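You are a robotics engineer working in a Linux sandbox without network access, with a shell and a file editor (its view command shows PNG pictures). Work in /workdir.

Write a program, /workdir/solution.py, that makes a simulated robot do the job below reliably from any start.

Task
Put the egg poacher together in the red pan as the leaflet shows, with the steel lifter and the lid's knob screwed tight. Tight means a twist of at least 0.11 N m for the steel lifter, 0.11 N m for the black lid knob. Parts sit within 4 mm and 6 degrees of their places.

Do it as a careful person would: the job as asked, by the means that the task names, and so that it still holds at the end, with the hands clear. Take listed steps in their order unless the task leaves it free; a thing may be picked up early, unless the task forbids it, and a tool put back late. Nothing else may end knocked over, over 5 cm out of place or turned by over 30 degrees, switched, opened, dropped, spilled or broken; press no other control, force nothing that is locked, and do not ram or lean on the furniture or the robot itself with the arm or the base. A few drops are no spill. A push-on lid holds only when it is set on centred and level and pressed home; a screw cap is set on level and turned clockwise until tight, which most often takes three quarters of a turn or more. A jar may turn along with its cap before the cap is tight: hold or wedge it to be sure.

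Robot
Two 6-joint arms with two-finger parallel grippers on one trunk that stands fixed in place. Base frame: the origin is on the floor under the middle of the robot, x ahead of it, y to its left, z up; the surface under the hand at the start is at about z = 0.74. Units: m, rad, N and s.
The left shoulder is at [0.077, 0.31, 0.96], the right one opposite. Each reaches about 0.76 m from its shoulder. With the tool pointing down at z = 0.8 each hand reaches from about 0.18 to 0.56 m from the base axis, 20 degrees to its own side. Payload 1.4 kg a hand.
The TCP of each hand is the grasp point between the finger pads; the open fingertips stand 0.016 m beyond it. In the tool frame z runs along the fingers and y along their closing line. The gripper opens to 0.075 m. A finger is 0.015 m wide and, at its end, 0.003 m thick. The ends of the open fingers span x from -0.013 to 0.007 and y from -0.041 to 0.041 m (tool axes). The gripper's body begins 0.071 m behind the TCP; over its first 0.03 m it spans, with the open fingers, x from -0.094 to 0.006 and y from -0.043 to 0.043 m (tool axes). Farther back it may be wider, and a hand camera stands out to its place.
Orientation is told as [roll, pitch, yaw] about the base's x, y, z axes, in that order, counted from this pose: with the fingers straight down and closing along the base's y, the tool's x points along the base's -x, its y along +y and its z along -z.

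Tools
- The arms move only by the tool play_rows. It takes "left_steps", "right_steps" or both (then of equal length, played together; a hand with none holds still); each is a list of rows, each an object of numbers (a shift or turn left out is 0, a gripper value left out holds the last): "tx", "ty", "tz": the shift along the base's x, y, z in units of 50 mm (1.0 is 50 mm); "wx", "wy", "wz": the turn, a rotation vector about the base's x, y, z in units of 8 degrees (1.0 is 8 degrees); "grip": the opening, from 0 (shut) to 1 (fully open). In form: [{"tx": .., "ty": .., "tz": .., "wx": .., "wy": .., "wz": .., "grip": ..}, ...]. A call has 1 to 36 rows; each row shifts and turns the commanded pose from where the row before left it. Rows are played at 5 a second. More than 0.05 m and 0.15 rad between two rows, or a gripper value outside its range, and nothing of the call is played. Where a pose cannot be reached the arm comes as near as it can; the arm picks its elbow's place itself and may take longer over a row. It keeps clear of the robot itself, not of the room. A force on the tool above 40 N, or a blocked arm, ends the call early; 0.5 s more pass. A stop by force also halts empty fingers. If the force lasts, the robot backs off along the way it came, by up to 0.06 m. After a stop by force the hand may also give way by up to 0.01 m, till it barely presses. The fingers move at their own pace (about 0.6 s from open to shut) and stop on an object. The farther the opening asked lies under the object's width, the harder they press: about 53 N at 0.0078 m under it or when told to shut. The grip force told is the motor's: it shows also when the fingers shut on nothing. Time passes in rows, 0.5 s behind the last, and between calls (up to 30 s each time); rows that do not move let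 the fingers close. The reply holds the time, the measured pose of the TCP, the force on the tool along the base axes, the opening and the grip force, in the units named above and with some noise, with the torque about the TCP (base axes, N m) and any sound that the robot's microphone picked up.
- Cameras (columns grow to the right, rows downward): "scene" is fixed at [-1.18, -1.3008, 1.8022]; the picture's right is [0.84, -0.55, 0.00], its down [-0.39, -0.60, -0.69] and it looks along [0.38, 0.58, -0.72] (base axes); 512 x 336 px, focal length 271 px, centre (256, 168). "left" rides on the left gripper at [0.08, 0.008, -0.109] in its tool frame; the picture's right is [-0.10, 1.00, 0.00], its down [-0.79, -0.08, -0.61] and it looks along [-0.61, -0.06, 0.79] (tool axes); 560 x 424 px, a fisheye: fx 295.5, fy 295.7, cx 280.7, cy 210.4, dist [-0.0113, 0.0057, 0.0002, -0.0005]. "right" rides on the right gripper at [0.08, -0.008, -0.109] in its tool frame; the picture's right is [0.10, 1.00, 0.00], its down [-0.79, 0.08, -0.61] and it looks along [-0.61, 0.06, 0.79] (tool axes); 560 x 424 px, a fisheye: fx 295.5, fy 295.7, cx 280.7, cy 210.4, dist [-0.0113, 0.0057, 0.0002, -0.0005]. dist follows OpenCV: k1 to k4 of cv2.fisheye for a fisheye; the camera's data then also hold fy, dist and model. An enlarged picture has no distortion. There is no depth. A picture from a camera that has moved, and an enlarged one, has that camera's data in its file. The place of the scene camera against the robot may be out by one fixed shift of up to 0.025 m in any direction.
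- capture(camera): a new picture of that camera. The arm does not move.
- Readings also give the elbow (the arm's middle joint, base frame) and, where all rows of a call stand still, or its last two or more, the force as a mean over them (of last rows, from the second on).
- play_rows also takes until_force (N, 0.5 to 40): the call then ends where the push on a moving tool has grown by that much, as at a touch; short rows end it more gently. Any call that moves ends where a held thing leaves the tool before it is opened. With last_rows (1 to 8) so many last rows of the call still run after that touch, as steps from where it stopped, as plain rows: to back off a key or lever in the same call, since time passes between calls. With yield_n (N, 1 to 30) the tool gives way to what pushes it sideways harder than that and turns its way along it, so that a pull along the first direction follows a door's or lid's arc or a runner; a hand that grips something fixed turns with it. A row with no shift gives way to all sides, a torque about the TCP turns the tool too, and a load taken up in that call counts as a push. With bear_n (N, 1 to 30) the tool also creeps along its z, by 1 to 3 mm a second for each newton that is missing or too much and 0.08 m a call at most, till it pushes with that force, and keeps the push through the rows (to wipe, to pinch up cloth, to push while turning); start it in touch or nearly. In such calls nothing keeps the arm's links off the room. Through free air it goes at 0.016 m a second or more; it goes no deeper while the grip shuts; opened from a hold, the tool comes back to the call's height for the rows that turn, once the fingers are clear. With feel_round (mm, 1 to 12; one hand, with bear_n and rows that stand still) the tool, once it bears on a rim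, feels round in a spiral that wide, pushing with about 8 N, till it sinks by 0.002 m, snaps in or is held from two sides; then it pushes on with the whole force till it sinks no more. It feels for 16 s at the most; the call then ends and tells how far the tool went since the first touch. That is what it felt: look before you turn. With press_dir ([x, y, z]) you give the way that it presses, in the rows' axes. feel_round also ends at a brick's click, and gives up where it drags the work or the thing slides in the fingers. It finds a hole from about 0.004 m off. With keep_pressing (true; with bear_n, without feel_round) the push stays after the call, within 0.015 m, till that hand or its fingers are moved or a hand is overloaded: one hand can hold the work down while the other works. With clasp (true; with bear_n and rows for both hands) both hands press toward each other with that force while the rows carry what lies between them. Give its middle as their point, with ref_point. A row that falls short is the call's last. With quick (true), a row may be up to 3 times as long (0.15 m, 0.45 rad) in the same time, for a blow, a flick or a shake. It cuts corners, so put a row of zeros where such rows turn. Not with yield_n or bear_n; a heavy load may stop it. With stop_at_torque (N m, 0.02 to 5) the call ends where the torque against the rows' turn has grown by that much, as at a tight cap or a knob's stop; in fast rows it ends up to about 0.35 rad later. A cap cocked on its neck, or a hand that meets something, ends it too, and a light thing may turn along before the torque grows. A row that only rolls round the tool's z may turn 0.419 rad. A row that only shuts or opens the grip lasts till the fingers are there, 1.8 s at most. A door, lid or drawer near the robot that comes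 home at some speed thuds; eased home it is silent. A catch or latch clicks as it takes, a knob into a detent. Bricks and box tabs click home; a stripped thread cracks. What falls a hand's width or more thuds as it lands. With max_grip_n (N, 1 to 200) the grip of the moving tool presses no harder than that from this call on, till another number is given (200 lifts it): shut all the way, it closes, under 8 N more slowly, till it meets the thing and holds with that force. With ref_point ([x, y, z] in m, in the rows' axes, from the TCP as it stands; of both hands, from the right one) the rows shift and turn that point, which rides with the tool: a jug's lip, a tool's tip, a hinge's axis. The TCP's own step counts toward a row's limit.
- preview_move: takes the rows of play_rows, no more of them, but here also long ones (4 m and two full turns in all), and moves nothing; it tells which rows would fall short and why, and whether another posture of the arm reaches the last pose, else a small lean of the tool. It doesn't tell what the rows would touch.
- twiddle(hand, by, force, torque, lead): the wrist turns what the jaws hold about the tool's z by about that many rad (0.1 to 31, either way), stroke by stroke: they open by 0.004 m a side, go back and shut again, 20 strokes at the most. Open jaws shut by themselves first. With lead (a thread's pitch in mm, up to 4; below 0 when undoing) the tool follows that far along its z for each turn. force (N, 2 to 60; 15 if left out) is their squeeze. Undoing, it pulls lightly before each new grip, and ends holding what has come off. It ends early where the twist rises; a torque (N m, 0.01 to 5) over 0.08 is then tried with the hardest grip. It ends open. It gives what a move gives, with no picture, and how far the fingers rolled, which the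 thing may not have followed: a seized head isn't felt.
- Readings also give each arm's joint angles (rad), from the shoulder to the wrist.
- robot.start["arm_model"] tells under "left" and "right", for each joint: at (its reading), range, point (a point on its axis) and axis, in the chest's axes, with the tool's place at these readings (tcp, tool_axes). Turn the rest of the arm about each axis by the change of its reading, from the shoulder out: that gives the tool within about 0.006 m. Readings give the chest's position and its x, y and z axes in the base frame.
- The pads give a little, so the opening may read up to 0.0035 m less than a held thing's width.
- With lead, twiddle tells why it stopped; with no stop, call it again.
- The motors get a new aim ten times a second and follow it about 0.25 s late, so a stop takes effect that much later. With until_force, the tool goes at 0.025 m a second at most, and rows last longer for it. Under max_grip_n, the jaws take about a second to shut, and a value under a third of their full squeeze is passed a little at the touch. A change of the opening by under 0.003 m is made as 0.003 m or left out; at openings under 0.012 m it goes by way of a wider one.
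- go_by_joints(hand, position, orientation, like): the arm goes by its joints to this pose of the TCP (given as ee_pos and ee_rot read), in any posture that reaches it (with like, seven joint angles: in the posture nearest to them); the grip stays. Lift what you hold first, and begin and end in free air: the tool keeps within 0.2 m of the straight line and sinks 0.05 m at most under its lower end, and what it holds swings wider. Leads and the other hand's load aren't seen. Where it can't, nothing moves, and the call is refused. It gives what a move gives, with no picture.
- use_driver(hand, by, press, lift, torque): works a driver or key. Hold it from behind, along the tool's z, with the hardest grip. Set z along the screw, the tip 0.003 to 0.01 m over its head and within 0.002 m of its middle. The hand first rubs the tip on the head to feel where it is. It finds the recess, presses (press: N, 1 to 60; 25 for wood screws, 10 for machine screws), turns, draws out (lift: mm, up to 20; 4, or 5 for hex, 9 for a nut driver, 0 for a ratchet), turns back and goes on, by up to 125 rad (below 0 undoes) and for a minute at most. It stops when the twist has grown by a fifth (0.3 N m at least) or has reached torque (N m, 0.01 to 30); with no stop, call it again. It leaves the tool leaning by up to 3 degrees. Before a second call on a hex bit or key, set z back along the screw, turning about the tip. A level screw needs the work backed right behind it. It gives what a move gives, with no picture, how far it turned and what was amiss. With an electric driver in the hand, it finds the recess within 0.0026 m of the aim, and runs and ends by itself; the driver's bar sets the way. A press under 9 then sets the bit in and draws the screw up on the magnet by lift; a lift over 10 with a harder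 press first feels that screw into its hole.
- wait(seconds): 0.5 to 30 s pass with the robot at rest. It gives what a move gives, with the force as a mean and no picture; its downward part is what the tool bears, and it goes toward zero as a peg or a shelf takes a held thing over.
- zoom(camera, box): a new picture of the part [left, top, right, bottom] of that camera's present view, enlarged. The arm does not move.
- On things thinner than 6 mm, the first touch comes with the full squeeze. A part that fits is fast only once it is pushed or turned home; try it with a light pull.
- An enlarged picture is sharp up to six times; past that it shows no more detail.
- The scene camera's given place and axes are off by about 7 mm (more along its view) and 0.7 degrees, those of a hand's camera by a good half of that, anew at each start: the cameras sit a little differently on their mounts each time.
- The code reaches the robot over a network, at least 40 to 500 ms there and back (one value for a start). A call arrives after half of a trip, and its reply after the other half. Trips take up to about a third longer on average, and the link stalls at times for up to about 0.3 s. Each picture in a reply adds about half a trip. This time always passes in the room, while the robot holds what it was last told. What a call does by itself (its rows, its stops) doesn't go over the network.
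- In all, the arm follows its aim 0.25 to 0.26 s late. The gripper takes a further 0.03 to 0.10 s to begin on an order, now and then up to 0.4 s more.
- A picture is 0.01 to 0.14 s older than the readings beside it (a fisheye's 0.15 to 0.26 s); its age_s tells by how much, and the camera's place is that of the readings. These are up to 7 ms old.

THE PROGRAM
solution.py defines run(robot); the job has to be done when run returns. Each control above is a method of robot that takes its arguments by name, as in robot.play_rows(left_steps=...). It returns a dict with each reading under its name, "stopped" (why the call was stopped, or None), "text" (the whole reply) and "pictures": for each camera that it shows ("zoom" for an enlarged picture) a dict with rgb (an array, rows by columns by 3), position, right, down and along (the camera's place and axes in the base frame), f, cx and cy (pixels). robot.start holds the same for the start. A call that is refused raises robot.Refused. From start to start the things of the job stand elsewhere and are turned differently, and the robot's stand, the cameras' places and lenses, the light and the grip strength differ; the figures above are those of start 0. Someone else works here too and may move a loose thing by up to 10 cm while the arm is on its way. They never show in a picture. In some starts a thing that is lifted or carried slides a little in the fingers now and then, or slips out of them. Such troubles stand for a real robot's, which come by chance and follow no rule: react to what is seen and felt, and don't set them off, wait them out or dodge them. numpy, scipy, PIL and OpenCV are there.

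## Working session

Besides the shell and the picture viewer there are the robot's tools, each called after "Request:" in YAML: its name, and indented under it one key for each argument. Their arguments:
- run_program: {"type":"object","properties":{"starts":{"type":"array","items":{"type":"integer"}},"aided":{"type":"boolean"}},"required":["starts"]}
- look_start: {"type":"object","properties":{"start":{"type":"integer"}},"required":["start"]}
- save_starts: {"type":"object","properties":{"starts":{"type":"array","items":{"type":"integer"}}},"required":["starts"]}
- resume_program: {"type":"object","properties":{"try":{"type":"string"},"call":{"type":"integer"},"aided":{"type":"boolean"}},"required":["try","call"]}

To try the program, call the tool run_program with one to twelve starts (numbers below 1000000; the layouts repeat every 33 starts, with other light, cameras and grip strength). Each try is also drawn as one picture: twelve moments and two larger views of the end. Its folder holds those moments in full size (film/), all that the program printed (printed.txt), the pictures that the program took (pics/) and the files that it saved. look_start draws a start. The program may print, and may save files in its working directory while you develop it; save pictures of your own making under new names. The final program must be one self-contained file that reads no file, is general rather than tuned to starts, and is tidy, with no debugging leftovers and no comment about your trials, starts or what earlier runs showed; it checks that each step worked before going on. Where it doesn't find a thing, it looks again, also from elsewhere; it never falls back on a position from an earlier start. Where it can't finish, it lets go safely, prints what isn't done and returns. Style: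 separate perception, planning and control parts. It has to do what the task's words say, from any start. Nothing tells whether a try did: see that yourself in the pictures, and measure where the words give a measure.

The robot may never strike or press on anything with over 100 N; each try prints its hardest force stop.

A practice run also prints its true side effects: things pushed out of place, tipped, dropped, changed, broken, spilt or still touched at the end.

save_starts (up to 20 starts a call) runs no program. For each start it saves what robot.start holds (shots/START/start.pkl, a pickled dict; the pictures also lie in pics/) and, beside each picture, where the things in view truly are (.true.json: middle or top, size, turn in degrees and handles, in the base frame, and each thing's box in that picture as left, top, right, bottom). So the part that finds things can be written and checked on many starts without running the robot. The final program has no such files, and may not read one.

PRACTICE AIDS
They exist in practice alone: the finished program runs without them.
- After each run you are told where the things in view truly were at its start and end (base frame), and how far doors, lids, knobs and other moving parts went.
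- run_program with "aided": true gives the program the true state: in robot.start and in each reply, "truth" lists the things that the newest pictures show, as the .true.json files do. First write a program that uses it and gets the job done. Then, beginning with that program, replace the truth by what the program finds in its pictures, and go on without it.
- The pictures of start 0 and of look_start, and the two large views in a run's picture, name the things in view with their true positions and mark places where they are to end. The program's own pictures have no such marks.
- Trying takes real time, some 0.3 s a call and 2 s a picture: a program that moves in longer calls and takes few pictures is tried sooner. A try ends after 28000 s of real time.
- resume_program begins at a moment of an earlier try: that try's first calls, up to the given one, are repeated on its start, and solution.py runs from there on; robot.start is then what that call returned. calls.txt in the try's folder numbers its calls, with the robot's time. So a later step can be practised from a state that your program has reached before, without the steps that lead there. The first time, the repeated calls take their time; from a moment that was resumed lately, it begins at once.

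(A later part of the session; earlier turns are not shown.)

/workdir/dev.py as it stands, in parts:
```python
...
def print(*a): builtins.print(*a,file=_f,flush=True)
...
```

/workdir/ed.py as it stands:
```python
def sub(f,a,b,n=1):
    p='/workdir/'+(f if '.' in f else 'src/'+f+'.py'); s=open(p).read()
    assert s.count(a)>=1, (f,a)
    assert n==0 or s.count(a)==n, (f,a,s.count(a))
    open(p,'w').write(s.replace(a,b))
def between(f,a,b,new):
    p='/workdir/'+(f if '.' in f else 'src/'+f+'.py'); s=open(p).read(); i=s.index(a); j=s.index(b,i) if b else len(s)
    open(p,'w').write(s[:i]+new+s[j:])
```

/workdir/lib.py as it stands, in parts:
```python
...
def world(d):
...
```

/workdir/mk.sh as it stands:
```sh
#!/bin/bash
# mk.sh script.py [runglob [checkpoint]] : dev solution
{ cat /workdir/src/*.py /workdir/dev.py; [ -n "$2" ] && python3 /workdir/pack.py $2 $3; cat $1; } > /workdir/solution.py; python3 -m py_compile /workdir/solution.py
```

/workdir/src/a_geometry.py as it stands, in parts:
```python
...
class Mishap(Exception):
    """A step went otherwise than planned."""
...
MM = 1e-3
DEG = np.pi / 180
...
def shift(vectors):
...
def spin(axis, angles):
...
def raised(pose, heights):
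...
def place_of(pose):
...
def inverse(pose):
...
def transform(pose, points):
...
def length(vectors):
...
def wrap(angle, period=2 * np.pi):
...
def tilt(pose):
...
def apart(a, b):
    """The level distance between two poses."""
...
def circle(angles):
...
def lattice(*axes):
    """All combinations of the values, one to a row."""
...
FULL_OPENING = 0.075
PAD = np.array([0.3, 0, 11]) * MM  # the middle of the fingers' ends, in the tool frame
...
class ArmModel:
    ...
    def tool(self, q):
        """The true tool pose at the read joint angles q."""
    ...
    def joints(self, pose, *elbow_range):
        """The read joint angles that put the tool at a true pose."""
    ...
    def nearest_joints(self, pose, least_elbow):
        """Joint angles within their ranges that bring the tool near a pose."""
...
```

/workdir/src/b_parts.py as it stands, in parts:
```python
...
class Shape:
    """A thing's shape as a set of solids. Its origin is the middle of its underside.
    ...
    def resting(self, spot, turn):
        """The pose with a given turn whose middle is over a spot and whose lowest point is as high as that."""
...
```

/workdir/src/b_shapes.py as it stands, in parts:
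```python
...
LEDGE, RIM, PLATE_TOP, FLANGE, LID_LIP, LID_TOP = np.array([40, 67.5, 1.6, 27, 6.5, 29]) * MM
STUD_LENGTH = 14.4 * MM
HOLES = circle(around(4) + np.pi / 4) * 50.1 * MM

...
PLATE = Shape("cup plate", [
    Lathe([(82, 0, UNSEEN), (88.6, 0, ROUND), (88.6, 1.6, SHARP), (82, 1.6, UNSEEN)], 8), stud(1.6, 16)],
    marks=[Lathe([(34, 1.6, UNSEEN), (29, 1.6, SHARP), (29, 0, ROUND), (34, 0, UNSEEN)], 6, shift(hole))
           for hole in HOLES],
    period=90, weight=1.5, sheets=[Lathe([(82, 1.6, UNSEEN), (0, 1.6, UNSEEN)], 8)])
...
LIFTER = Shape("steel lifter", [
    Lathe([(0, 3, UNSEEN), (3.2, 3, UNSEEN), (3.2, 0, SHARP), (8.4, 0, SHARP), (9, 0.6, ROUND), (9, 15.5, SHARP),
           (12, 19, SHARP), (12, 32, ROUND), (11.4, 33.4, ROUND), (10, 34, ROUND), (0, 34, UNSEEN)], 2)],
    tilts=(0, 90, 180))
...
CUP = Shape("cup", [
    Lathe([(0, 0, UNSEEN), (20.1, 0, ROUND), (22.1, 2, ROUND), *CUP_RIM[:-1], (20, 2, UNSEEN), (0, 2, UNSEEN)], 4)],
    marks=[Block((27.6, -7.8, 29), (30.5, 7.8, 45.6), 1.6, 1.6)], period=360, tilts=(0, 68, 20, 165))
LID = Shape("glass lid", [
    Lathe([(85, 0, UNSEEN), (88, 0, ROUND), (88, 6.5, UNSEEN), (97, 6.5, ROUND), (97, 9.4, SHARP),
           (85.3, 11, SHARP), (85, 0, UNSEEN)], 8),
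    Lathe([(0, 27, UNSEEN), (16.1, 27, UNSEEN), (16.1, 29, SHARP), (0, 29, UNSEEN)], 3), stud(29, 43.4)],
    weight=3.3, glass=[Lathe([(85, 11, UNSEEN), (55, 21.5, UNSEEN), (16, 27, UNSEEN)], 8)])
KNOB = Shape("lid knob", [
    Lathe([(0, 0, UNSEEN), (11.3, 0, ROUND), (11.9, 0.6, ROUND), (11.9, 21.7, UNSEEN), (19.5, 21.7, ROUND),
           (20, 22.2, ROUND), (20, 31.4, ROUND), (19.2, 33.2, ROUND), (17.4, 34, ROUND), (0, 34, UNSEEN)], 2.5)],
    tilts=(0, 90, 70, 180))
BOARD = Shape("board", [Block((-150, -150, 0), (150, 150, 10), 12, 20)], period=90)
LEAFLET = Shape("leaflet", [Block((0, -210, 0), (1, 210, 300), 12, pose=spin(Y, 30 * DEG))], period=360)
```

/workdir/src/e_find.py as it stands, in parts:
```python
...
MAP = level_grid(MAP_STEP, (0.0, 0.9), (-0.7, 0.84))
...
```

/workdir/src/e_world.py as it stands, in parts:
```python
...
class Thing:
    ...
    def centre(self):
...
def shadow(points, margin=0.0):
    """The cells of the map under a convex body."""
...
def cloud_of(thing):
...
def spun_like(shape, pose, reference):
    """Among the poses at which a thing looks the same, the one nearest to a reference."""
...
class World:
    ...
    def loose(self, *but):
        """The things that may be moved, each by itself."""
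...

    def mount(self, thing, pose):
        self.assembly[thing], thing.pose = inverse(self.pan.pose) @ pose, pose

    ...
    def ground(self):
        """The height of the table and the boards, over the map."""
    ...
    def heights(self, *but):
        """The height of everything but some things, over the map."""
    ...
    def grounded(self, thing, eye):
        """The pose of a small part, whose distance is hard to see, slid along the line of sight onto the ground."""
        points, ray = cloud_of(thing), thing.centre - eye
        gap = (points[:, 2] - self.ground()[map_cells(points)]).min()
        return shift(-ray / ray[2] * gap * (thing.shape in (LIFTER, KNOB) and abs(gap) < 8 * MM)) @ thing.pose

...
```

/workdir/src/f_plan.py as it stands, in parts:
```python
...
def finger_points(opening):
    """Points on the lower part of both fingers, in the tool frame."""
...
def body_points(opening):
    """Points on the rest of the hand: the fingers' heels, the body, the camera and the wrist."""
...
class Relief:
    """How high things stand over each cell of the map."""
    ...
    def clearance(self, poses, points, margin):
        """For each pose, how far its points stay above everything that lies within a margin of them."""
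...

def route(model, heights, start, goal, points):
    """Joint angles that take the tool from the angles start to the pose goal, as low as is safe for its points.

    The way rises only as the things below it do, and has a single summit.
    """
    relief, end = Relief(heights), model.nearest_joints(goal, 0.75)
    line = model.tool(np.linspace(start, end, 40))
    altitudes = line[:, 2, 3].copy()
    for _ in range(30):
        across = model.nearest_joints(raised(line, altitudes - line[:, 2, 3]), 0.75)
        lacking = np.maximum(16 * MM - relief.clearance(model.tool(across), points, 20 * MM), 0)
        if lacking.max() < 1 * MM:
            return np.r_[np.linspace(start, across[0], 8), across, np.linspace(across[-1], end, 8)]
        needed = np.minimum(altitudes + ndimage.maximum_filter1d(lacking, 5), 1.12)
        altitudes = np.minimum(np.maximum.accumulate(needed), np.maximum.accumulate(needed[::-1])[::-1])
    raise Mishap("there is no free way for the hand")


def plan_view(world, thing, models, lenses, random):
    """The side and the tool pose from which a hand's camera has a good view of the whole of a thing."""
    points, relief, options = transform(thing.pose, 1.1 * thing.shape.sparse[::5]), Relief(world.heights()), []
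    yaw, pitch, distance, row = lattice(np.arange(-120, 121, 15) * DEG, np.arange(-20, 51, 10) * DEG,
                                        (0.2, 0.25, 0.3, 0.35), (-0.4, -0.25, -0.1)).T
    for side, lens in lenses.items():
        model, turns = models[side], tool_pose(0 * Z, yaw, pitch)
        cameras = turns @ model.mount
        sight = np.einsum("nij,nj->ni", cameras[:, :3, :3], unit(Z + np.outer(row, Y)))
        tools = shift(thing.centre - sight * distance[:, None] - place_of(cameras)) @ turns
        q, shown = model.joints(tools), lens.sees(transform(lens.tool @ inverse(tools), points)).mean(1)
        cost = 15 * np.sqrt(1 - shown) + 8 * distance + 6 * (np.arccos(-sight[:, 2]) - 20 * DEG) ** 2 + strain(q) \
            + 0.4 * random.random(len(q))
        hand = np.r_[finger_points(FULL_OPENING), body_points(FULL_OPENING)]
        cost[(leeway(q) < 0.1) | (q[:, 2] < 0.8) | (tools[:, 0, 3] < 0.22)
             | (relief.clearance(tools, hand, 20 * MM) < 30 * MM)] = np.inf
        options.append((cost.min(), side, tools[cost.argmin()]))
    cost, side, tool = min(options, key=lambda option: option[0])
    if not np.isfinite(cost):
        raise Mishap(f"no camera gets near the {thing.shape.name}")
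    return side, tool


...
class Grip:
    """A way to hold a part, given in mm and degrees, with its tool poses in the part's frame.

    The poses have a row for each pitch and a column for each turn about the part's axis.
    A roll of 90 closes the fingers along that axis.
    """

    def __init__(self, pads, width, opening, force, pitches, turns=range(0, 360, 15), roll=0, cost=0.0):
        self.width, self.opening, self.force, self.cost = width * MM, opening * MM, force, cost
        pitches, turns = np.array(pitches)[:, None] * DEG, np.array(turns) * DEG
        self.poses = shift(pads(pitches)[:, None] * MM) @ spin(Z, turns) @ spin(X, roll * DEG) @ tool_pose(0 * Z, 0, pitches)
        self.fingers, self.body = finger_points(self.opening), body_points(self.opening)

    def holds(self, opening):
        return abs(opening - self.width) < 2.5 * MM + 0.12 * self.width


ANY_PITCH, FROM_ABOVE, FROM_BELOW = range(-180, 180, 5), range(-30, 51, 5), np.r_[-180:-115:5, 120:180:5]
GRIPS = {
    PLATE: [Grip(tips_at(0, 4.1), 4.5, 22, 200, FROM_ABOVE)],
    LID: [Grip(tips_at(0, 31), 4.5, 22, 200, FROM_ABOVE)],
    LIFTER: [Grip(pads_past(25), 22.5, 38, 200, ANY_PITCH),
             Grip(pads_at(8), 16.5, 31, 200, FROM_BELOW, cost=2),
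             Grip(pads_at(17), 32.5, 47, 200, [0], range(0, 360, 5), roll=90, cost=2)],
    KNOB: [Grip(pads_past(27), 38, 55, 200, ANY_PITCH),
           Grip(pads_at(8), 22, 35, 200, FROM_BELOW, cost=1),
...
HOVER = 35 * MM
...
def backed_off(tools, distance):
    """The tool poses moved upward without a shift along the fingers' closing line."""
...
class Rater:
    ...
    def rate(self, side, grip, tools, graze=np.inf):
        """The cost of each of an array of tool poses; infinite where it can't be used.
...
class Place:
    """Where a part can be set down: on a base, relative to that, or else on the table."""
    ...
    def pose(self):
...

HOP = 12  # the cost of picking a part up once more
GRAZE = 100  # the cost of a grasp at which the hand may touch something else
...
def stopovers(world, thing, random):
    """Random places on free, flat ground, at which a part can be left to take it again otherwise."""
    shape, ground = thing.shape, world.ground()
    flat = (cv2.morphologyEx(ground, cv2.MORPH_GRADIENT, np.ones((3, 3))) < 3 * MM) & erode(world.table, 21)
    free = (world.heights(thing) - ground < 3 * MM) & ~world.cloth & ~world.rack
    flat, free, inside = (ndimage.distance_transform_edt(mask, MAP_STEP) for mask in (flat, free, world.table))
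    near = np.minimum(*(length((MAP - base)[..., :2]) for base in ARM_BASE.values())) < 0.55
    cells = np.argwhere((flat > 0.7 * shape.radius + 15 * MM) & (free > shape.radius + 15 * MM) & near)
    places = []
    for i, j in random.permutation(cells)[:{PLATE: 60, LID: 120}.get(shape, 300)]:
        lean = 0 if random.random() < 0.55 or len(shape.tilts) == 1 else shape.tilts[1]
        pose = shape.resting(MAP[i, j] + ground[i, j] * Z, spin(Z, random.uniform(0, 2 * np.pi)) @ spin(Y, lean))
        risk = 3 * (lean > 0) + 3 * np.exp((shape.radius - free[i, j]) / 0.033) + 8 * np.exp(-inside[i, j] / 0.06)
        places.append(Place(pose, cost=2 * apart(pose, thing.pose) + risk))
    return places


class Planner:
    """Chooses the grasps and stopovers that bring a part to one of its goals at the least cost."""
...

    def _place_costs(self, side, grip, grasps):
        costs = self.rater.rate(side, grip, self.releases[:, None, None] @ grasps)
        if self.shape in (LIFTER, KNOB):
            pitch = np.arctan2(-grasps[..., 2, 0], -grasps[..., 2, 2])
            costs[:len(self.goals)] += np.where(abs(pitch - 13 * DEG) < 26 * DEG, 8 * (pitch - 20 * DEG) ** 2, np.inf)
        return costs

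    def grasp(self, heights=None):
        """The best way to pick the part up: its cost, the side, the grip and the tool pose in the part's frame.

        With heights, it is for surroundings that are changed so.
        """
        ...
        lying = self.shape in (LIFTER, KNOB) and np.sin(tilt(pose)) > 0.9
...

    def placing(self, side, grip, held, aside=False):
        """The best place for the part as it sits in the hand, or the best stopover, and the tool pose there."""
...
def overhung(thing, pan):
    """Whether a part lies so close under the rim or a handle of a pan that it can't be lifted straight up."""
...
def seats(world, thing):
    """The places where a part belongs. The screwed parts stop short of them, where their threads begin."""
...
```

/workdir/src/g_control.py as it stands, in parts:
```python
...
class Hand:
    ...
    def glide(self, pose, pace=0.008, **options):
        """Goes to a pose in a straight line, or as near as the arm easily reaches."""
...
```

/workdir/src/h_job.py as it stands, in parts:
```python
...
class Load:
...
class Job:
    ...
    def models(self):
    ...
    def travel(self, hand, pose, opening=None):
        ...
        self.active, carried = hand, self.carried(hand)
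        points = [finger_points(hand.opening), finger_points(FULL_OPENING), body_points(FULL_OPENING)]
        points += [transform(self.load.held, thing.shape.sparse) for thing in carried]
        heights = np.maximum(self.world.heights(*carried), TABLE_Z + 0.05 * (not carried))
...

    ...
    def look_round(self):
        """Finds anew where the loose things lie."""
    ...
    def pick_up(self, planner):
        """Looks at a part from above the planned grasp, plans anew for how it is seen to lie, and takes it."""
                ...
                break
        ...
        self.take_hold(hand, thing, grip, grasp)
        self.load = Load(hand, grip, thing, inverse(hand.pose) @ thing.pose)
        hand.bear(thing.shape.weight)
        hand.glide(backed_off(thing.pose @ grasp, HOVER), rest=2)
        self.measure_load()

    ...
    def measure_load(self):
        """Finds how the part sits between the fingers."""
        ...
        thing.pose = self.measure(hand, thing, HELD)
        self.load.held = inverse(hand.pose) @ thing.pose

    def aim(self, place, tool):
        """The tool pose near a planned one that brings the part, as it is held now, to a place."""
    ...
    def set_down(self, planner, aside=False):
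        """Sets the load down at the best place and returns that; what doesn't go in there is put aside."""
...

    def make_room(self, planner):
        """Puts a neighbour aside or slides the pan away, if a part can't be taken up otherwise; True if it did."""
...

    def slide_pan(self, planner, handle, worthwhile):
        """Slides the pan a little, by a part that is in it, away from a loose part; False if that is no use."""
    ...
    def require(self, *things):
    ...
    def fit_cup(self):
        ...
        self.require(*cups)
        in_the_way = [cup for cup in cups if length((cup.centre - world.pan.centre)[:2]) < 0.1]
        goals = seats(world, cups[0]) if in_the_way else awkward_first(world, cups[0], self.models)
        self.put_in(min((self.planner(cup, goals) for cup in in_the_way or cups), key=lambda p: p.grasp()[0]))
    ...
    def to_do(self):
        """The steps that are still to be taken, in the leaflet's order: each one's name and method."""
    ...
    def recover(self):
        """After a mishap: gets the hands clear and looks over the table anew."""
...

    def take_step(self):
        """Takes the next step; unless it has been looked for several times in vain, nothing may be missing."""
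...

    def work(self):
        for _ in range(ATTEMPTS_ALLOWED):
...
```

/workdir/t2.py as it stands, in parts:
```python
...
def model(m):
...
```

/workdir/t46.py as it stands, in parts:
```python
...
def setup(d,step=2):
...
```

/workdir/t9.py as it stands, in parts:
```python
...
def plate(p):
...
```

```bash
cd /workdir; cat > /tmp/e2.py <<'E'
from ed import *
between('f_plan',"def route(","def plan_view",'''def route(model, heights, start, goal, points):
    """Joint angles that take the tool from the angles start to the pose goal, as low as is safe for its points.

    The way rises over what stands below it in ramps of 45 degrees.
    """
    relief, end = Relief(heights), model.nearest_joints(goal, 0.75)
    line = model.tool(np.linspace(start, end, 40))
    altitudes = np.minimum(line[:, 2, 3], line[[0, -1], 2, 3].max())
    ramps = np.maximum(apart(line[:, None], line) - 15 * MM, 0)
    for _ in range(30):
        across = model.nearest_joints(raised(line, altitudes - line[:, 2, 3]), 0.75)
        lacking = 16 * MM - relief.clearance(model.tool(across), points, 20 * MM)
        if lacking.max() < 1 * MM:
            return np.r_[np.linspace(start, across[0], 8), across, np.linspace(across[-1], end, 8)]
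        needed = np.minimum(altitudes + np.minimum(lacking, 0.02), 1.12) * (lacking > 0)
        altitudes = np.maximum(altitudes, (needed - ramps).max(1))
    raise Mishap("there is no free way for the hand")


''')
sub('f_plan',"    free = (world.heights(thing) - ground < 3 * MM) & ~world.cloth & ~world.rack\n","    free = (world.heights(thing) - ground < 3 * MM) & ~shadow(cloud_of(world.pan)[::9] * [1, 1, 0])\n")
sub('f_plan',"& ~shadow(cloud_of(world.pan)[::9] * [1, 1, 0])","& (length((MAP - world.pan.centre)[..., :2]) > 0.09)")
between('f_plan',"        risk = 3 * (lean > 0)","    return places\n\n\nclass Planner",'''        risk = 3 * (lean > 0) + 3 * np.exp((shape.radius - free[i, j]) / 0.033) + 10 * np.exp(-inside[i, j] / 0.1)
        places.append(Place(pose, cost=8 * (apart(pose, thing.pose) + apart(pose, world.pan.pose)) + risk))
''')
sub('f_plan',"HOP = 12  # the cost of picking a part up once more","HOP = 8  # the cost of picking a part up once more")
sub('h_job',"        hand.glide(backed_off(thing.pose @ grasp, HOVER), rest=2)\n        self.measure_load()","        hand.glide(backed_off(thing.pose @ grasp, 20 * MM if thing.shape in SCREWS else HOVER), rest=2)\n        self.measure_load()")
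sub('b_shapes','BOARD = Shape(','SCREWS = (LIFTER, KNOB)\nBOARD = Shape(')
sub('b_shapes','STUD_LENGTH = 14.4 * MM\n','')
sub('e_world','thing.shape in (LIFTER, KNOB)','thing.shape in SCREWS')
sub('f_plan','self.shape in (LIFTER, KNOB)','self.shape in SCREWS',2)
E
PYTHONPATH=. python3 /tmp/e2.py; cat > t50.py <<'E'
from t46 import *
for d in sys.argv[1:]:
    try: W,models=setup(d)
    except Exception as e: print(d,'-'); continue
    x=W.lifter; goals=seats(W,x); P=Planner(W,x,goals,models,np.random.default_rng(0)); o='%s %s '%(d[-7:],x.centre[:2].round(2)); G=Relief(W.ground())
    for hop in range(5):
        c,side,grip,g=P.grasp()
        if not np.isfinite(c): o+='FAIL'; break
        place,T=P.placing(side,grip,inverse(g)); m=models[side]
        pts=np.vstack([finger_points(grip.width),finger_points(FULL_OPENING),body_points(FULL_OPENING),transform(inverse(g),x.shape.sparse)])
        r=route(m,W.heights(x),m.joints(backed_off(x.pose@g,0.02)),raised(T,place.hover+0.01),pts); parts=m.tool(r)@inverse(g)
        h=G.clearance(parts,x.shape.sparse,0); L=length(np.diff(place_of(parts),axis=0))
        x.pose=spun_like(x.shape,place.pose,T@inverse(g))
        o+='| %s%d/%.0f c%.0f ->%s t%.0f L%.2f h%.0f/%.0f '%(side[0],GRIPS[x.shape].index(grip),np.arctan2(-g[2,0],-g[2,2])/DEG,c,x.centre[:2].round(2),tilt(x.pose)/DEG,L.sum(),h[1:]@L/L.sum()/MM,h.max()/MM)
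        if place in goals: break
    print(o,flush=True)
E
export OMP_NUM_THREADS=1 OPENBLAS_NUM_THREADS=1; time python3 t50.py $(ls runs | grep -E '^03[235]')
```

```text
start15 [0.63 0.33] | l0/-35 c24 ->[0.61 0.34] t0 L0.13 h46/60 | l0/25 c1 ->[0.55 0.09] t0 L0.28 h64/85 Traceback (most recent call last):
  File "/workdir/t50.py", line 5, in <module>
    x=W.lifter; goals=seats(W,x); P=Planner(W,x,goals,models,np.random.default_rng(0)); o='%s %s '%(d[-7:],x.centre[:2].round(2)); G=Relief(W.ground())
                                    ~~~~~~~^^^^^^^^^^^^^^^^^^^^^^^^^^^^^^^^^^^^^^^^^^^
  File "src", line 1497, in __init__
  File "src", line 1486, in stopovers
  File "src", line 116, in apart
TypeError: 'NoneType' object is not subscriptable

real	0m3.236s
user	0m3.194s
sys	0m0.464s
```

```bash
cd /workdir; export OMP_NUM_THREADS=1 OPENBLAS_NUM_THREADS=1; sed -i 's/^    x=W.lifter; goals/    if W.lifter.pose is None: continue\n    x=W.lifter; goals/' t50.py; time python3 t50.py $(ls runs | grep -E '^03[235]')
```

```text
start15 [0.63 0.33] | l0/-35 c24 ->[0.61 0.34] t0 L0.13 h46/60 | l0/25 c1 ->[0.55 0.09] t0 L0.28 h64/85 
start17 [0.42 0.52] | l0/-50 c24 ->[0.46 0.36] t0 L0.25 h61/84 | l0/25 c1 ->[0.57 0.12] t0 L0.29 h69/85 
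start18 [0.32 0.38] | l0/-45 c21 ->[0.37 0.27] t0 L0.19 h29/44 | l0/15 c0 ->[0.47 0.08] t0 L0.24 h69/85 
start19 [0.54 0.32] | l0/100 c38 ->[0.33 0.45] t90 L0.26 h42/57 | l0/55 c16 ->[0.5  0.35] t0 L0.21 h25/32 | l0/15 c0 ->[0.48 0.14] t0 L0.24 h71/85 
start21 [0.41 0.26] | l0/55 c21 ->[0.57 0.2 ] t0 L0.21 h46/61 | l0/35 c3 ->[ 0.56 -0.03] t0 L0.26 h69/84 
start28 [0.36 0.31] | l0/100 c34 ->[0.34 0.27] t90 L0.06 h28/34 | l0/55 c17 ->[0.54 0.21] t0 L0.25 h28/40 | l0/15 c0 ->[0.49 0.37] t0 L0.20 h58/73 
start30 [0.63 0.39] | l0/-75 c39 ->[0.42 0.39] t90 L0.22 h40/46 | l0/55 c17 ->[0.6  0.37] t0 L0.20 h44/51 | l0/25 c1 ->[0.54 0.19] t0 L0.23 h71/84 
start16 [0.67 0.46] | l0/-40 c20 ->[0.47 0.37] t0 L0.25 h36/46 | l0/20 c1 ->[0.53 0.52] t0 L0.17 h33/39 
start20 [0.6 0.3] | l0/-45 c23 ->[0.44 0.35] t0 L0.22 h41/50 | l0/20 c1 ->[0.53 0.1 ] t0 L0.31 h68/84 
start22 [0.48 0.25] | l0/90 c36 ->[0.41 0.53] t90 L0.29 h26/34 | l0/55 c16 ->[0.5  0.21] t0 L0.33 h28/35 | l0/15 c0 ->[0.41 0.03] t0 L0.24 h73/86 
start23 [0.31 0.12] | l0/-35 c18 ->[0.36 0.17] t0 L0.16 h34/46 | l0/15 c0 ->[0.48 0.04] t0 L0.23 h72/84 
start24 [0.55 0.21] | l0/-45 c23 ->[0.39 0.21] t0 L0.19 h29/43 | l0/25 c1 ->[0.53 0.04] t0 L0.25 h67/85 
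start25 [0.29 0.04] | l0/-44 c35 ->[0.43 0.22] t90 L0.31 h59/80 | l0/-45 c19 ->[0.37 0.23] t0 L0.14 h48/65 | l0/20 c0 ->[0.48 0.03] t0 L0.26 h66/85 
start26 [0.25 0.46] | l0/55 c17 ->[0.53 0.37] t0 L0.37 h28/63 | l0/15 c0 ->[0.49 0.18] t0 L0.23 h71/84 
start27 [0.63 0.26] | l0/-70 c41 ->[0.44 0.38] t90 L0.26 h27/51 | l0/55 c16 ->[0.57 0.33] t0 L0.19 h33/52 | l0/20 c0 ->[0.53 0.14] t0 L0.23 h71/85 
start23 [0.31 0.12] | r0/-35 c17 ->[0.37 0.15] t0 L0.13 h46/58 | l0/15 c0 ->[0.48 0.04] t0 L0.22 h74/84 
start24 [0.55 0.21] | l0/-45 c23 ->[0.42 0.3 ] t0 L0.18 h20/29 | l0/25 c1 ->[0.53 0.04] t0 L0.31 h61/85 
start29 [0.31 0.42] | l0/-50 c29 ->[0.39 0.48] t90 L0.09 h21/30 | l0/55 c17 ->[0.49 0.27] t0 L0.22 h24/29 | l0/20 c1 ->[0.53 0.08] t0 L0.23 h71/84 
start31 [0.72 0.35] | l2/-40 c52 ->[0.48 0.53] t90 L0.32 h24/33 | l0/55 c18 ->[0.57 0.26] t0 L0.29 h26/32 | l0/25 c1 ->[0.54 0.04] t0 L0.25 h69/85 
start32 [0.48 0.3 ] | l0/-50 c26 ->[0.37 0.53] t0 L0.28 h34/46 | l0/20 c0 ->[0.53 0.14] t0 L0.46 h53/85 
start40 [0.32 0.35] | l0/-43 c25 ->[0.41 0.36] t0 L0.12 h18/25 | l0/20 c0 ->[0.54 0.14] t0 L0.29 h64/84 
start42 [0.5  0.18] | l0/100 c37 ->[0.28 0.43] t90 L0.36 h23/25 | l0/50 c14 ->[0.5  0.24] t0 L0.31 h24/27 | l0/15 c0 ->[0.43 0.04] t0 L0.24 h71/85 
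start43 [0.52 0.34] | l0/-45 c20 ->[0.47 0.36] t0 L0.11 h40/50 | l0/20 c0 ->[0.53 0.13] t0 L0.28 h64/85 
start44 [0.52 0.37] | l0/-45 c25 ->[0.34 0.42] t0 L0.21 h21/27 | l0/15 c0 ->[0.53 0.15] t0 L0.39 h62/84 
start45 [0.48 0.23] | l0/-70 c34 ->[0.58 0.23] t90 L0.12 h27/30 | l0/-35 c18 ->[0.49 0.23] t0 L0.12 h20/28 | l0/25 c1 ->[0.52 0.05] t0 L0.23 h72/86 
real	0m56.585s
user	1m1.418s
sys	0m7.849s
```

```bash
cd /workdir; cat > /tmp/e3.py <<'E'
from ed import *
between('f_plan',"    def _place_costs(","    def grasp(self",'''    def _place_costs(self, side, grip, grasps):
        """The cost of each grasp at each place; a screw is set on its stud with the hand about upright."""
        batches = np.array_split(self.releases[:, None, None], 1 + len(self.places) * grasps.size // 2_000_000)
        costs = np.concatenate([self.rater.rate(side, grip, releases @ grasps) for releases in batches])
        pitch = np.arctan2(-grasps[..., 2, 0], -grasps[..., 2, 2])
        threaded = [place.thread > 0 for place in self.places]
        costs[threaded] += np.where(abs(pitch - 13 * DEG) < 26 * DEG, 8 * (pitch - 20 * DEG) ** 2, np.inf)
        return costs

''')
sub('h_job','''        points = [finger_points(hand.opening), finger_points(FULL_OPENING), body_points(FULL_OPENING)]
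''','''        widest = hand.opening if carried else FULL_OPENING
        points = [finger_points(hand.opening), finger_points(widest), body_points(widest)]
''')
between('h_job',"    def make_room(","    def slide_pan(",'''    def put_aside(self, thing, away_from):
        places = [p for p in stopovers(self.world, thing, self.random) if apart(p.pose, away_from.pose) > 0.15]
        planner = self.planner(thing, places[:60])
        self.pick_up(planner)
        self.set_down(planner)

    def make_room(self, planner):
        """Clears the pan, puts a neighbour aside or slides the pan away, if a part needs that; True if it did."""
        world, thing = self.world, planner.thing
        others = [other for other in world.loose(thing, world.pan) if other.pose is not None]
        for other in filter(world.on_pan, others):
            self.put_aside(other, world.pan)
            return True
        covered = overhung(thing, world.pan.pose)
        cost = np.inf if covered else planner.grasp()[0]
        if cost < (np.inf if self.mishaps < 2 else GRAZE):
            return False
        worthwhile = cost - GRAZE / 2
        for other in [] if covered else others:
            if planner.grasp(world.heights(thing, other))[0] < worthwhile:
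                self.put_aside(other, thing)
                return True
        handles = [part for part in (world.lid, world.lifter, world.plate) if part in world.assembly]
        return bool(handles) and self.slide_pan(planner, handles[0], worthwhile)

''')
sub('h_job',"        in_the_way = [cup for cup in cups if length((cup.centre - world.pan.centre)[:2]) < 0.1]\n","        in_the_way = list(filter(world.on_pan, cups))\n")
sub('e_world','''    def mount(self, thing, pose):''','''    def on_pan(self, thing):
        """Whether a loose thing lies in the pan or on top of it."""
        return length((cloud_of(thing) - self.pan.centre)[:, :2]).min() < 75 * MM

    def mount(self, thing, pose):''')
between('h_job',"    def take_step(self):","    def work(self):",'''    def search_pan(self):
        """Looks for a lifter that got lost near the pan: it may have dropped through a hole in the plate."""
        world, lifter = self.world, self.world.lifter
        if lifter.pose is None and lifter.former is not None and apart(lifter.former, world.pan.pose) < 0.16:
            if world.on_pan(world.plate):
                world.assembly.pop(world.plate, None)
                self.put_aside(world.plate, world.pan)
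                lifter.former = shift(world.pan.centre)
                self.look_round()
            self.require(lifter)

    def take_step(self):
        """Takes the next step; unless it has been looked for several times in vain, nothing may be missing."""
        if self.mishaps:
            self.recover()
        if self.calibrated:
            self.require(self.world.pan)
            if self.mishaps > 1:
                self.search_pan()
            if self.mishaps < 3:
                self.require(*self.world.loose())
        self.to_do()[0][1]()

''')
sub('h_job','''            if world.on_pan(world.plate):
''','''            self.require(world.plate)
            if world.on_pan(world.plate):
''')
E
PYTHONPATH=. python3 /tmp/e3.py; export OMP_NUM_THREADS=1 OPENBLAS_NUM_THREADS=1; cat > t51.py <<'E'
from t46 import *
import resource
for d in sys.argv[1:]:
    try: W,models=setup(d)
    except Exception as e: print(d,'-'); continue
    if W.plate not in W.assembly: continue
    x=W.plate; del W.assembly[x]; rng=np.random.default_rng(0)
    places=[p for p in stopovers(W,x,rng) if apart(p.pose,W.pan.pose)>0.15]
    P=Planner(W,x,places[:60],models,rng); c,side,grip,g=P.grasp(); o='%s n%d c%.1f %s'%(d,len(places),c,side)
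    if np.isfinite(c):
        pl,T=P.placing(side,grip,inverse(g)); x.pose=pl.pose; o+=' %s'%x.centre[:2].round(2)
        th=W.lifter; P=Planner(W,th,[p for p in stopovers(W,th,rng) if apart(p.pose,W.pan.pose)>0.15][:60],models,rng); r=[]
        for n in range(24):
            a=rng.uniform(0,7); lean=rng.choice([81,90])*DEG; b=rng.uniform(0,7)
            for rad in np.arange(rng.choice([0.08,0.08,0.05,0.03]),0,-0.001):
                th.pose=LIFTER.resting(place_of(W.pan.pose)+circle(np.array(a))*rad+2.4*MM*Z,spin(Z,b)@spin(Y,lean))
                if length((cloud_of(th)-W.pan.centre)[:,:2]).max()<0.080: break
            c=P.grasp()[0]; r.append('%.0f:%.0f'%(rad*1000,c))
        o+=' '+' '.join(sorted(r))
    print(o,resource.getrusage(0).ru_maxrss//1024,flush=True)
E
time python3 t51.py 032_start15 032_start17 032_start21 033_start22 033_start26 035_start29 035_start31 035_start44
```

```text
032_start15 n60 c13.8 left [0.47 0.65] 30:10 30:11 30:11 30:13 30:14 30:15 30:27 50:12 50:15 50:55 60:134 60:151 61:119 61:23 61:32 61:34 61:inf 62:120 62:132 62:240 63:237 65:inf 66:inf 67:136 165
032_start17 n60 c13.7 left [0.45 0.68] 30:12 30:13 30:13 30:13 30:13 30:15 30:15 50:134 50:18 50:19 50:38 50:49 60:135 60:147 60:34 61:154 62:149 62:inf 63:inf 65:inf 65:inf 65:inf 66:144 66:inf 165
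032_start21 n60 c14.2 right [ 0.47 -0.55] 30:114 30:126 30:128 30:21 30:22 30:31 30:34 30:45 50:151 50:157 50:225 60:249 60:inf 60:inf 62:inf 63:inf 64:inf 64:inf 64:inf 64:inf 65:inf 65:inf 66:inf 67:inf 166
033_start22 n60 c12.1 left [0.33 0.57] 30:10 30:10 30:10 30:10 30:11 30:8 30:8 30:9 50:11 50:14 50:16 50:20 50:22 60:148 60:49 60:50 61:15 61:16 61:19 61:223 61:36 62:121 62:38 67:inf 178
033_start26 n60 c13.1 left [0.35 0.71] 30:10 30:10 30:11 30:11 30:11 30:11 30:8 50:10 50:15 50:15 50:28 50:31 50:33 60:144 60:144 61:137 61:31 61:inf 62:116 62:120 63:134 65:inf 65:inf 66:32 178
035_start29 n60 c12.6 left [0.44 0.63] 30:10 30:10 30:11 30:11 30:11 30:11 30:11 30:11 30:12 30:12 50:142 50:15 50:16 50:17 50:17 50:21 60:221 60:225 60:237 60:237 63:254 64:inf 65:inf 66:inf 178
035_start31 n60 c13.7 left [0.43 0.59] 30:14 30:16 30:16 30:17 30:18 50:125 50:138 50:25 50:25 50:35 50:41 50:42 50:48 60:241 61:139 61:139 61:141 61:143 61:223 61:42 61:52 61:inf 62:inf 67:inf 178
035_start44 n60 c13.9 left [0.41 0.7 ] 30:11 30:11 30:12 30:13 30:14 30:15 30:15 30:21 30:8 50:15 50:18 50:18 50:19 50:19 50:19 50:21 50:24 50:34 61:25 64:139 64:inf 65:34 66:inf 67:137 178
real	0m58.355s
user	1m0.413s
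sys	0m2.678s
```

```bash
cd /workdir; cat > /tmp/e4.py <<'E'
from ed import *
between('f_plan',"        changes = lattice((0, 10","            costs += self.whim",'''        changes = lattice((0, 10, -10, 20, -20), (0, 4.5, -4.5), LATS) if lying else [(0, 0, 0)]
        for (side, grip), (skew, along, across) in itertools.product(self.ways, changes):
            pads = shift(place_of(frame @ grip.poses @ shift(PAD)))
            tools = pads @ spin(Z, skew * DEG) @ inverse(pads) @ frame @ grip.poses @ shift(across * MM * Y)
            tools = shift(along * MM * np.cross(Z, tools[..., :3, 1]) + sunk * Z) @ tools
            costs = rater.rate(side, grip, tools, GRAZE) + self.onward[side, grip]
            costs += (skew / 5) ** 2 + 3 * abs(along) + 0.6 * across ** 2
''')
E
PYTHONPATH=. python3 /tmp/e4.py; export OMP_NUM_THREADS=1 OPENBLAS_NUM_THREADS=1; cat > t52.py <<'E'
from t46 import *
import lib
for d in sys.argv[2:]:
    lib.LATS=eval(sys.argv[1])
    W,models=setup(d); x=W.plate; del W.assembly[x]; rng=np.random.default_rng(0); x.pose=shift((0.45,0.66,0.74))
    th=W.lifter; P=Planner(W,th,[p for p in stopovers(W,th,rng) if apart(p.pose,W.pan.pose)>0.15][:60],models,rng); r=[]; t=time.time()
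    rng=np.random.default_rng(5); bad=[]
    for n in range(24):
        a=rng.uniform(0,2*np.pi); lean=rng.choice([81,90])*DEG; b=rng.uniform(0,2*np.pi)
        for rad in np.arange(0.08,0,-0.001):
            th.pose=LIFTER.resting(place_of(W.pan.pose)+circle(np.array(a))*rad+2.4*MM*Z,spin(Z,b)@spin(Y,lean))
            if length((cloud_of(th)-W.pan.centre)[:,:2]).max()<0.080: break
        r.append(P.grasp()[0])
        if not np.isfinite(r[-1]): bad.append((round(wrap(a)/DEG),round(wrap(b-a)/DEG)))
    r=np.array(r); print(sys.argv[1],d,W.pan.centre[:2].round(2),'fine',(r<100).sum(),'graze',((r>=100)&np.isfinite(r)).sum(),'inf',bad,'%.1fs'%((time.time()-t)/24),flush=True)
E
R="032_start15 032_start21 033_start22 035_start31"; (python3 t52.py "(0,)" $R; python3 t52.py "(0,5.5,-5.5)" $R) > /tmp/a.txt & python3 t52.py "(0,8.5,-8.5)" $R > /tmp/b.txt; wait; cat /tmp/a.txt /tmp/b.txt
```

```text
(0,) 032_start15 [0.55 0.09] fine 5 graze 9 inf [(-70, -104), (103, -83), (138, -122), (18, -18), (-9, -28), (-160, 117), (-47, 9), (157, -84), (161, -77), (-177, -98)] 0.2s
(0,) 032_start21 [ 0.56 -0.03] fine 0 graze 6 inf [(-70, -104), (103, -83), (138, -122), (18, -18), (-125, -78), (-9, -28), (-116, 138), (-160, 117), (-46, 53), (-105, -73), (157, -84), (54, -162), (161, -77), (-177, -98), (5, -29), (31, 102), (-23, 109), (-93, -24)] 0.2s
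(0,) 033_start22 [0.41 0.03] fine 10 graze 11 inf [(18, -18), (-160, 117), (-23, 109)] 0.3s
(0,) 035_start31 [0.54 0.04] fine 1 graze 10 inf [(-70, -104), (103, -83), (138, -122), (18, -18), (-125, -78), (-9, -28), (-160, 117), (157, -84), (117, -3), (161, -77), (-177, -98), (31, 102), (-23, 109)] 0.2s
(0,5.5,-5.5) 032_start15 [0.55 0.09] fine 8 graze 10 inf [(-70, -104), (103, -83), (138, -122), (-160, 117), (-47, 9), (-177, -98)] 0.6s
(0,5.5,-5.5) 032_start21 [ 0.56 -0.03] fine 1 graze 8 inf [(-70, -104), (103, -83), (138, -122), (18, -18), (-125, -78), (-160, 117), (-46, 53), (-105, -73), (157, -84), (161, -77), (-177, -98), (5, -29), (31, 102), (-23, 109), (-93, -24)] 0.5s
(0,5.5,-5.5) 033_start22 [0.41 0.03] fine 15 graze 9 inf [] 0.5s
(0,5.5,-5.5) 035_start31 [0.54 0.04] fine 4 graze 10 inf [(-70, -104), (103, -83), (138, -122), (-125, -78), (-9, -28), (-160, 117), (157, -84), (161, -77), (-177, -98), (31, 102)] 0.4s
(0,8.5,-8.5) 032_start15 [0.55 0.09] fine 7 graze 14 inf [(103, -83), (-160, 117), (-177, -98)] 0.6s
(0,8.5,-8.5) 032_start21 [ 0.56 -0.03] fine 3 graze 9 inf [(-70, -104), (103, -83), (138, -122), (18, -18), (-125, -78), (-160, 117), (-46, 53), (157, -84), (161, -77), (-177, -98), (31, 102), (-23, 109)] 0.6s
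(0,8.5,-8.5) 033_start22 [0.41 0.03] fine 19 graze 5 inf [] 0.6s
(0,8.5,-8.5) 035_start31 [0.54 0.04] fine 6 graze 10 inf [(103, -83), (138, -122), (18, -18), (-9, -28), (-160, 117), (157, -84), (161, -77), (-177, -98)] 0.5s
```

```bash
cd /workdir; cat > /tmp/e5.py <<'E'
from ed import *
between('f_plan',"        changes = lattice((0, 10","            costs += self.whim",'''        changes = lattice((0, 10, -10, 20, -20), (0, 4.5, -4.5), (0, 1, -1)) if lying else [(0, 0, 0)]
        for (side, grip), (skew, along, across) in itertools.product(self.ways, changes):
            pads = shift(place_of(frame @ grip.poses @ shift(PAD)))
            tools = pads @ spin(Z, skew * DEG) @ inverse(pads) @ frame @ grip.poses @ shift(across * grip.play * Y)
            tools = shift(along * MM * np.cross(Z, tools[..., :3, 1]) + sunk * Z) @ tools
            costs = rater.rate(side, grip, tools, GRAZE) + self.onward[side, grip]
            costs += (skew / 5) ** 2 + 3 * abs(along) + 40 * abs(across)
''')
sub('f_plan','''    A roll of 90 closes the fingers along that axis.
    """

    def __init__(self, pads, width, opening, force, pitches, turns=range(0, 360, 15), roll=0, cost=0.0):
        self.width, self.opening, self.force, self.cost = width * MM, opening * MM, force, cost
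''','''    A roll of 90 closes the fingers along that axis. The play is how far off centre the open
    fingers can come down on the part as it lies on its side.
    """

    def __init__(self, pads, width, opening, force, pitches, turns=range(0, 360, 15), roll=0, play=5.5, cost=0.0):
        self.width, self.opening, self.play = width * MM, opening * MM, play * MM
        self.force, self.cost = force, cost
''')
sub('f_plan',"38, 200, ANY_PITCH)","38, 200, ANY_PITCH, play=8.5)")
sub('f_plan',"55, 200, ANY_PITCH)","55, 200, ANY_PITCH, play=8.5)")
sub('h_job','''        self.load = Load(hand, grip, thing, inverse(hand.pose) @ thing.pose)
''','''        held = inverse(hand.pose) @ thing.pose
        self.load = Load(hand, grip, thing, shift(-thing.shape.centre(held) * Y) @ held)  # the fingers centre it
''')
E
PYTHONPATH=. python3 /tmp/e5.py; export OMP_NUM_THREADS=1 OPENBLAS_NUM_THREADS=1; python3 - <<'E'
from lib import *
for s in (PLATE,LID,CUP,LIFTER,KNOB): print(s.name,s.middle/MM)
E
python3 t18.py 0 5 > /tmp/a.txt & python3 t18.py 21 29 > /tmp/b.txt; wait; cat /tmp/a.txt /tmp/b.txt; ./mk.sh e/full.py
```

```text
cup plate [0.02 0.   8.  ]
glass lid [ 0.   0.  21.7]
cup [ 0.06 -0.   22.8 ]
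steel lifter [ 0.13  0.   17.  ]
lid knob [ 0.09  0.   17.  ]
0: P l0:0 | S l0:27 l0:0 [l140 p10]| c l0:4 | c l0:4 | c l0:4 | c r0:20 l0:5 | L r0:1 | K r0:2 [l140 p20] 32
5: P l0:0 | S r0:27 r0:21 l0:1 [l130 p30]| c l0:4 | c l0:6 | c l0:6 | c r0:23 l0:7 | L l0:3 | K l0:0 [l120 p35] 26
21: P l0:2 | S l0:41 l0:20 l0:4 [r90 p40]| c r1f:26 | c r0:9 | c l0:24 r0f:8 | c r0:28 l0f:9 | L r0:1 | K r0:2 [r80 p40] 30
29: P l0:0 | S l0:20 l0:0 [l120 p30]| c l0:4 | c l0:6 | c l0:7 | c l0:11 | L r0:2 | K l0:2 [l120 p35] 25
```

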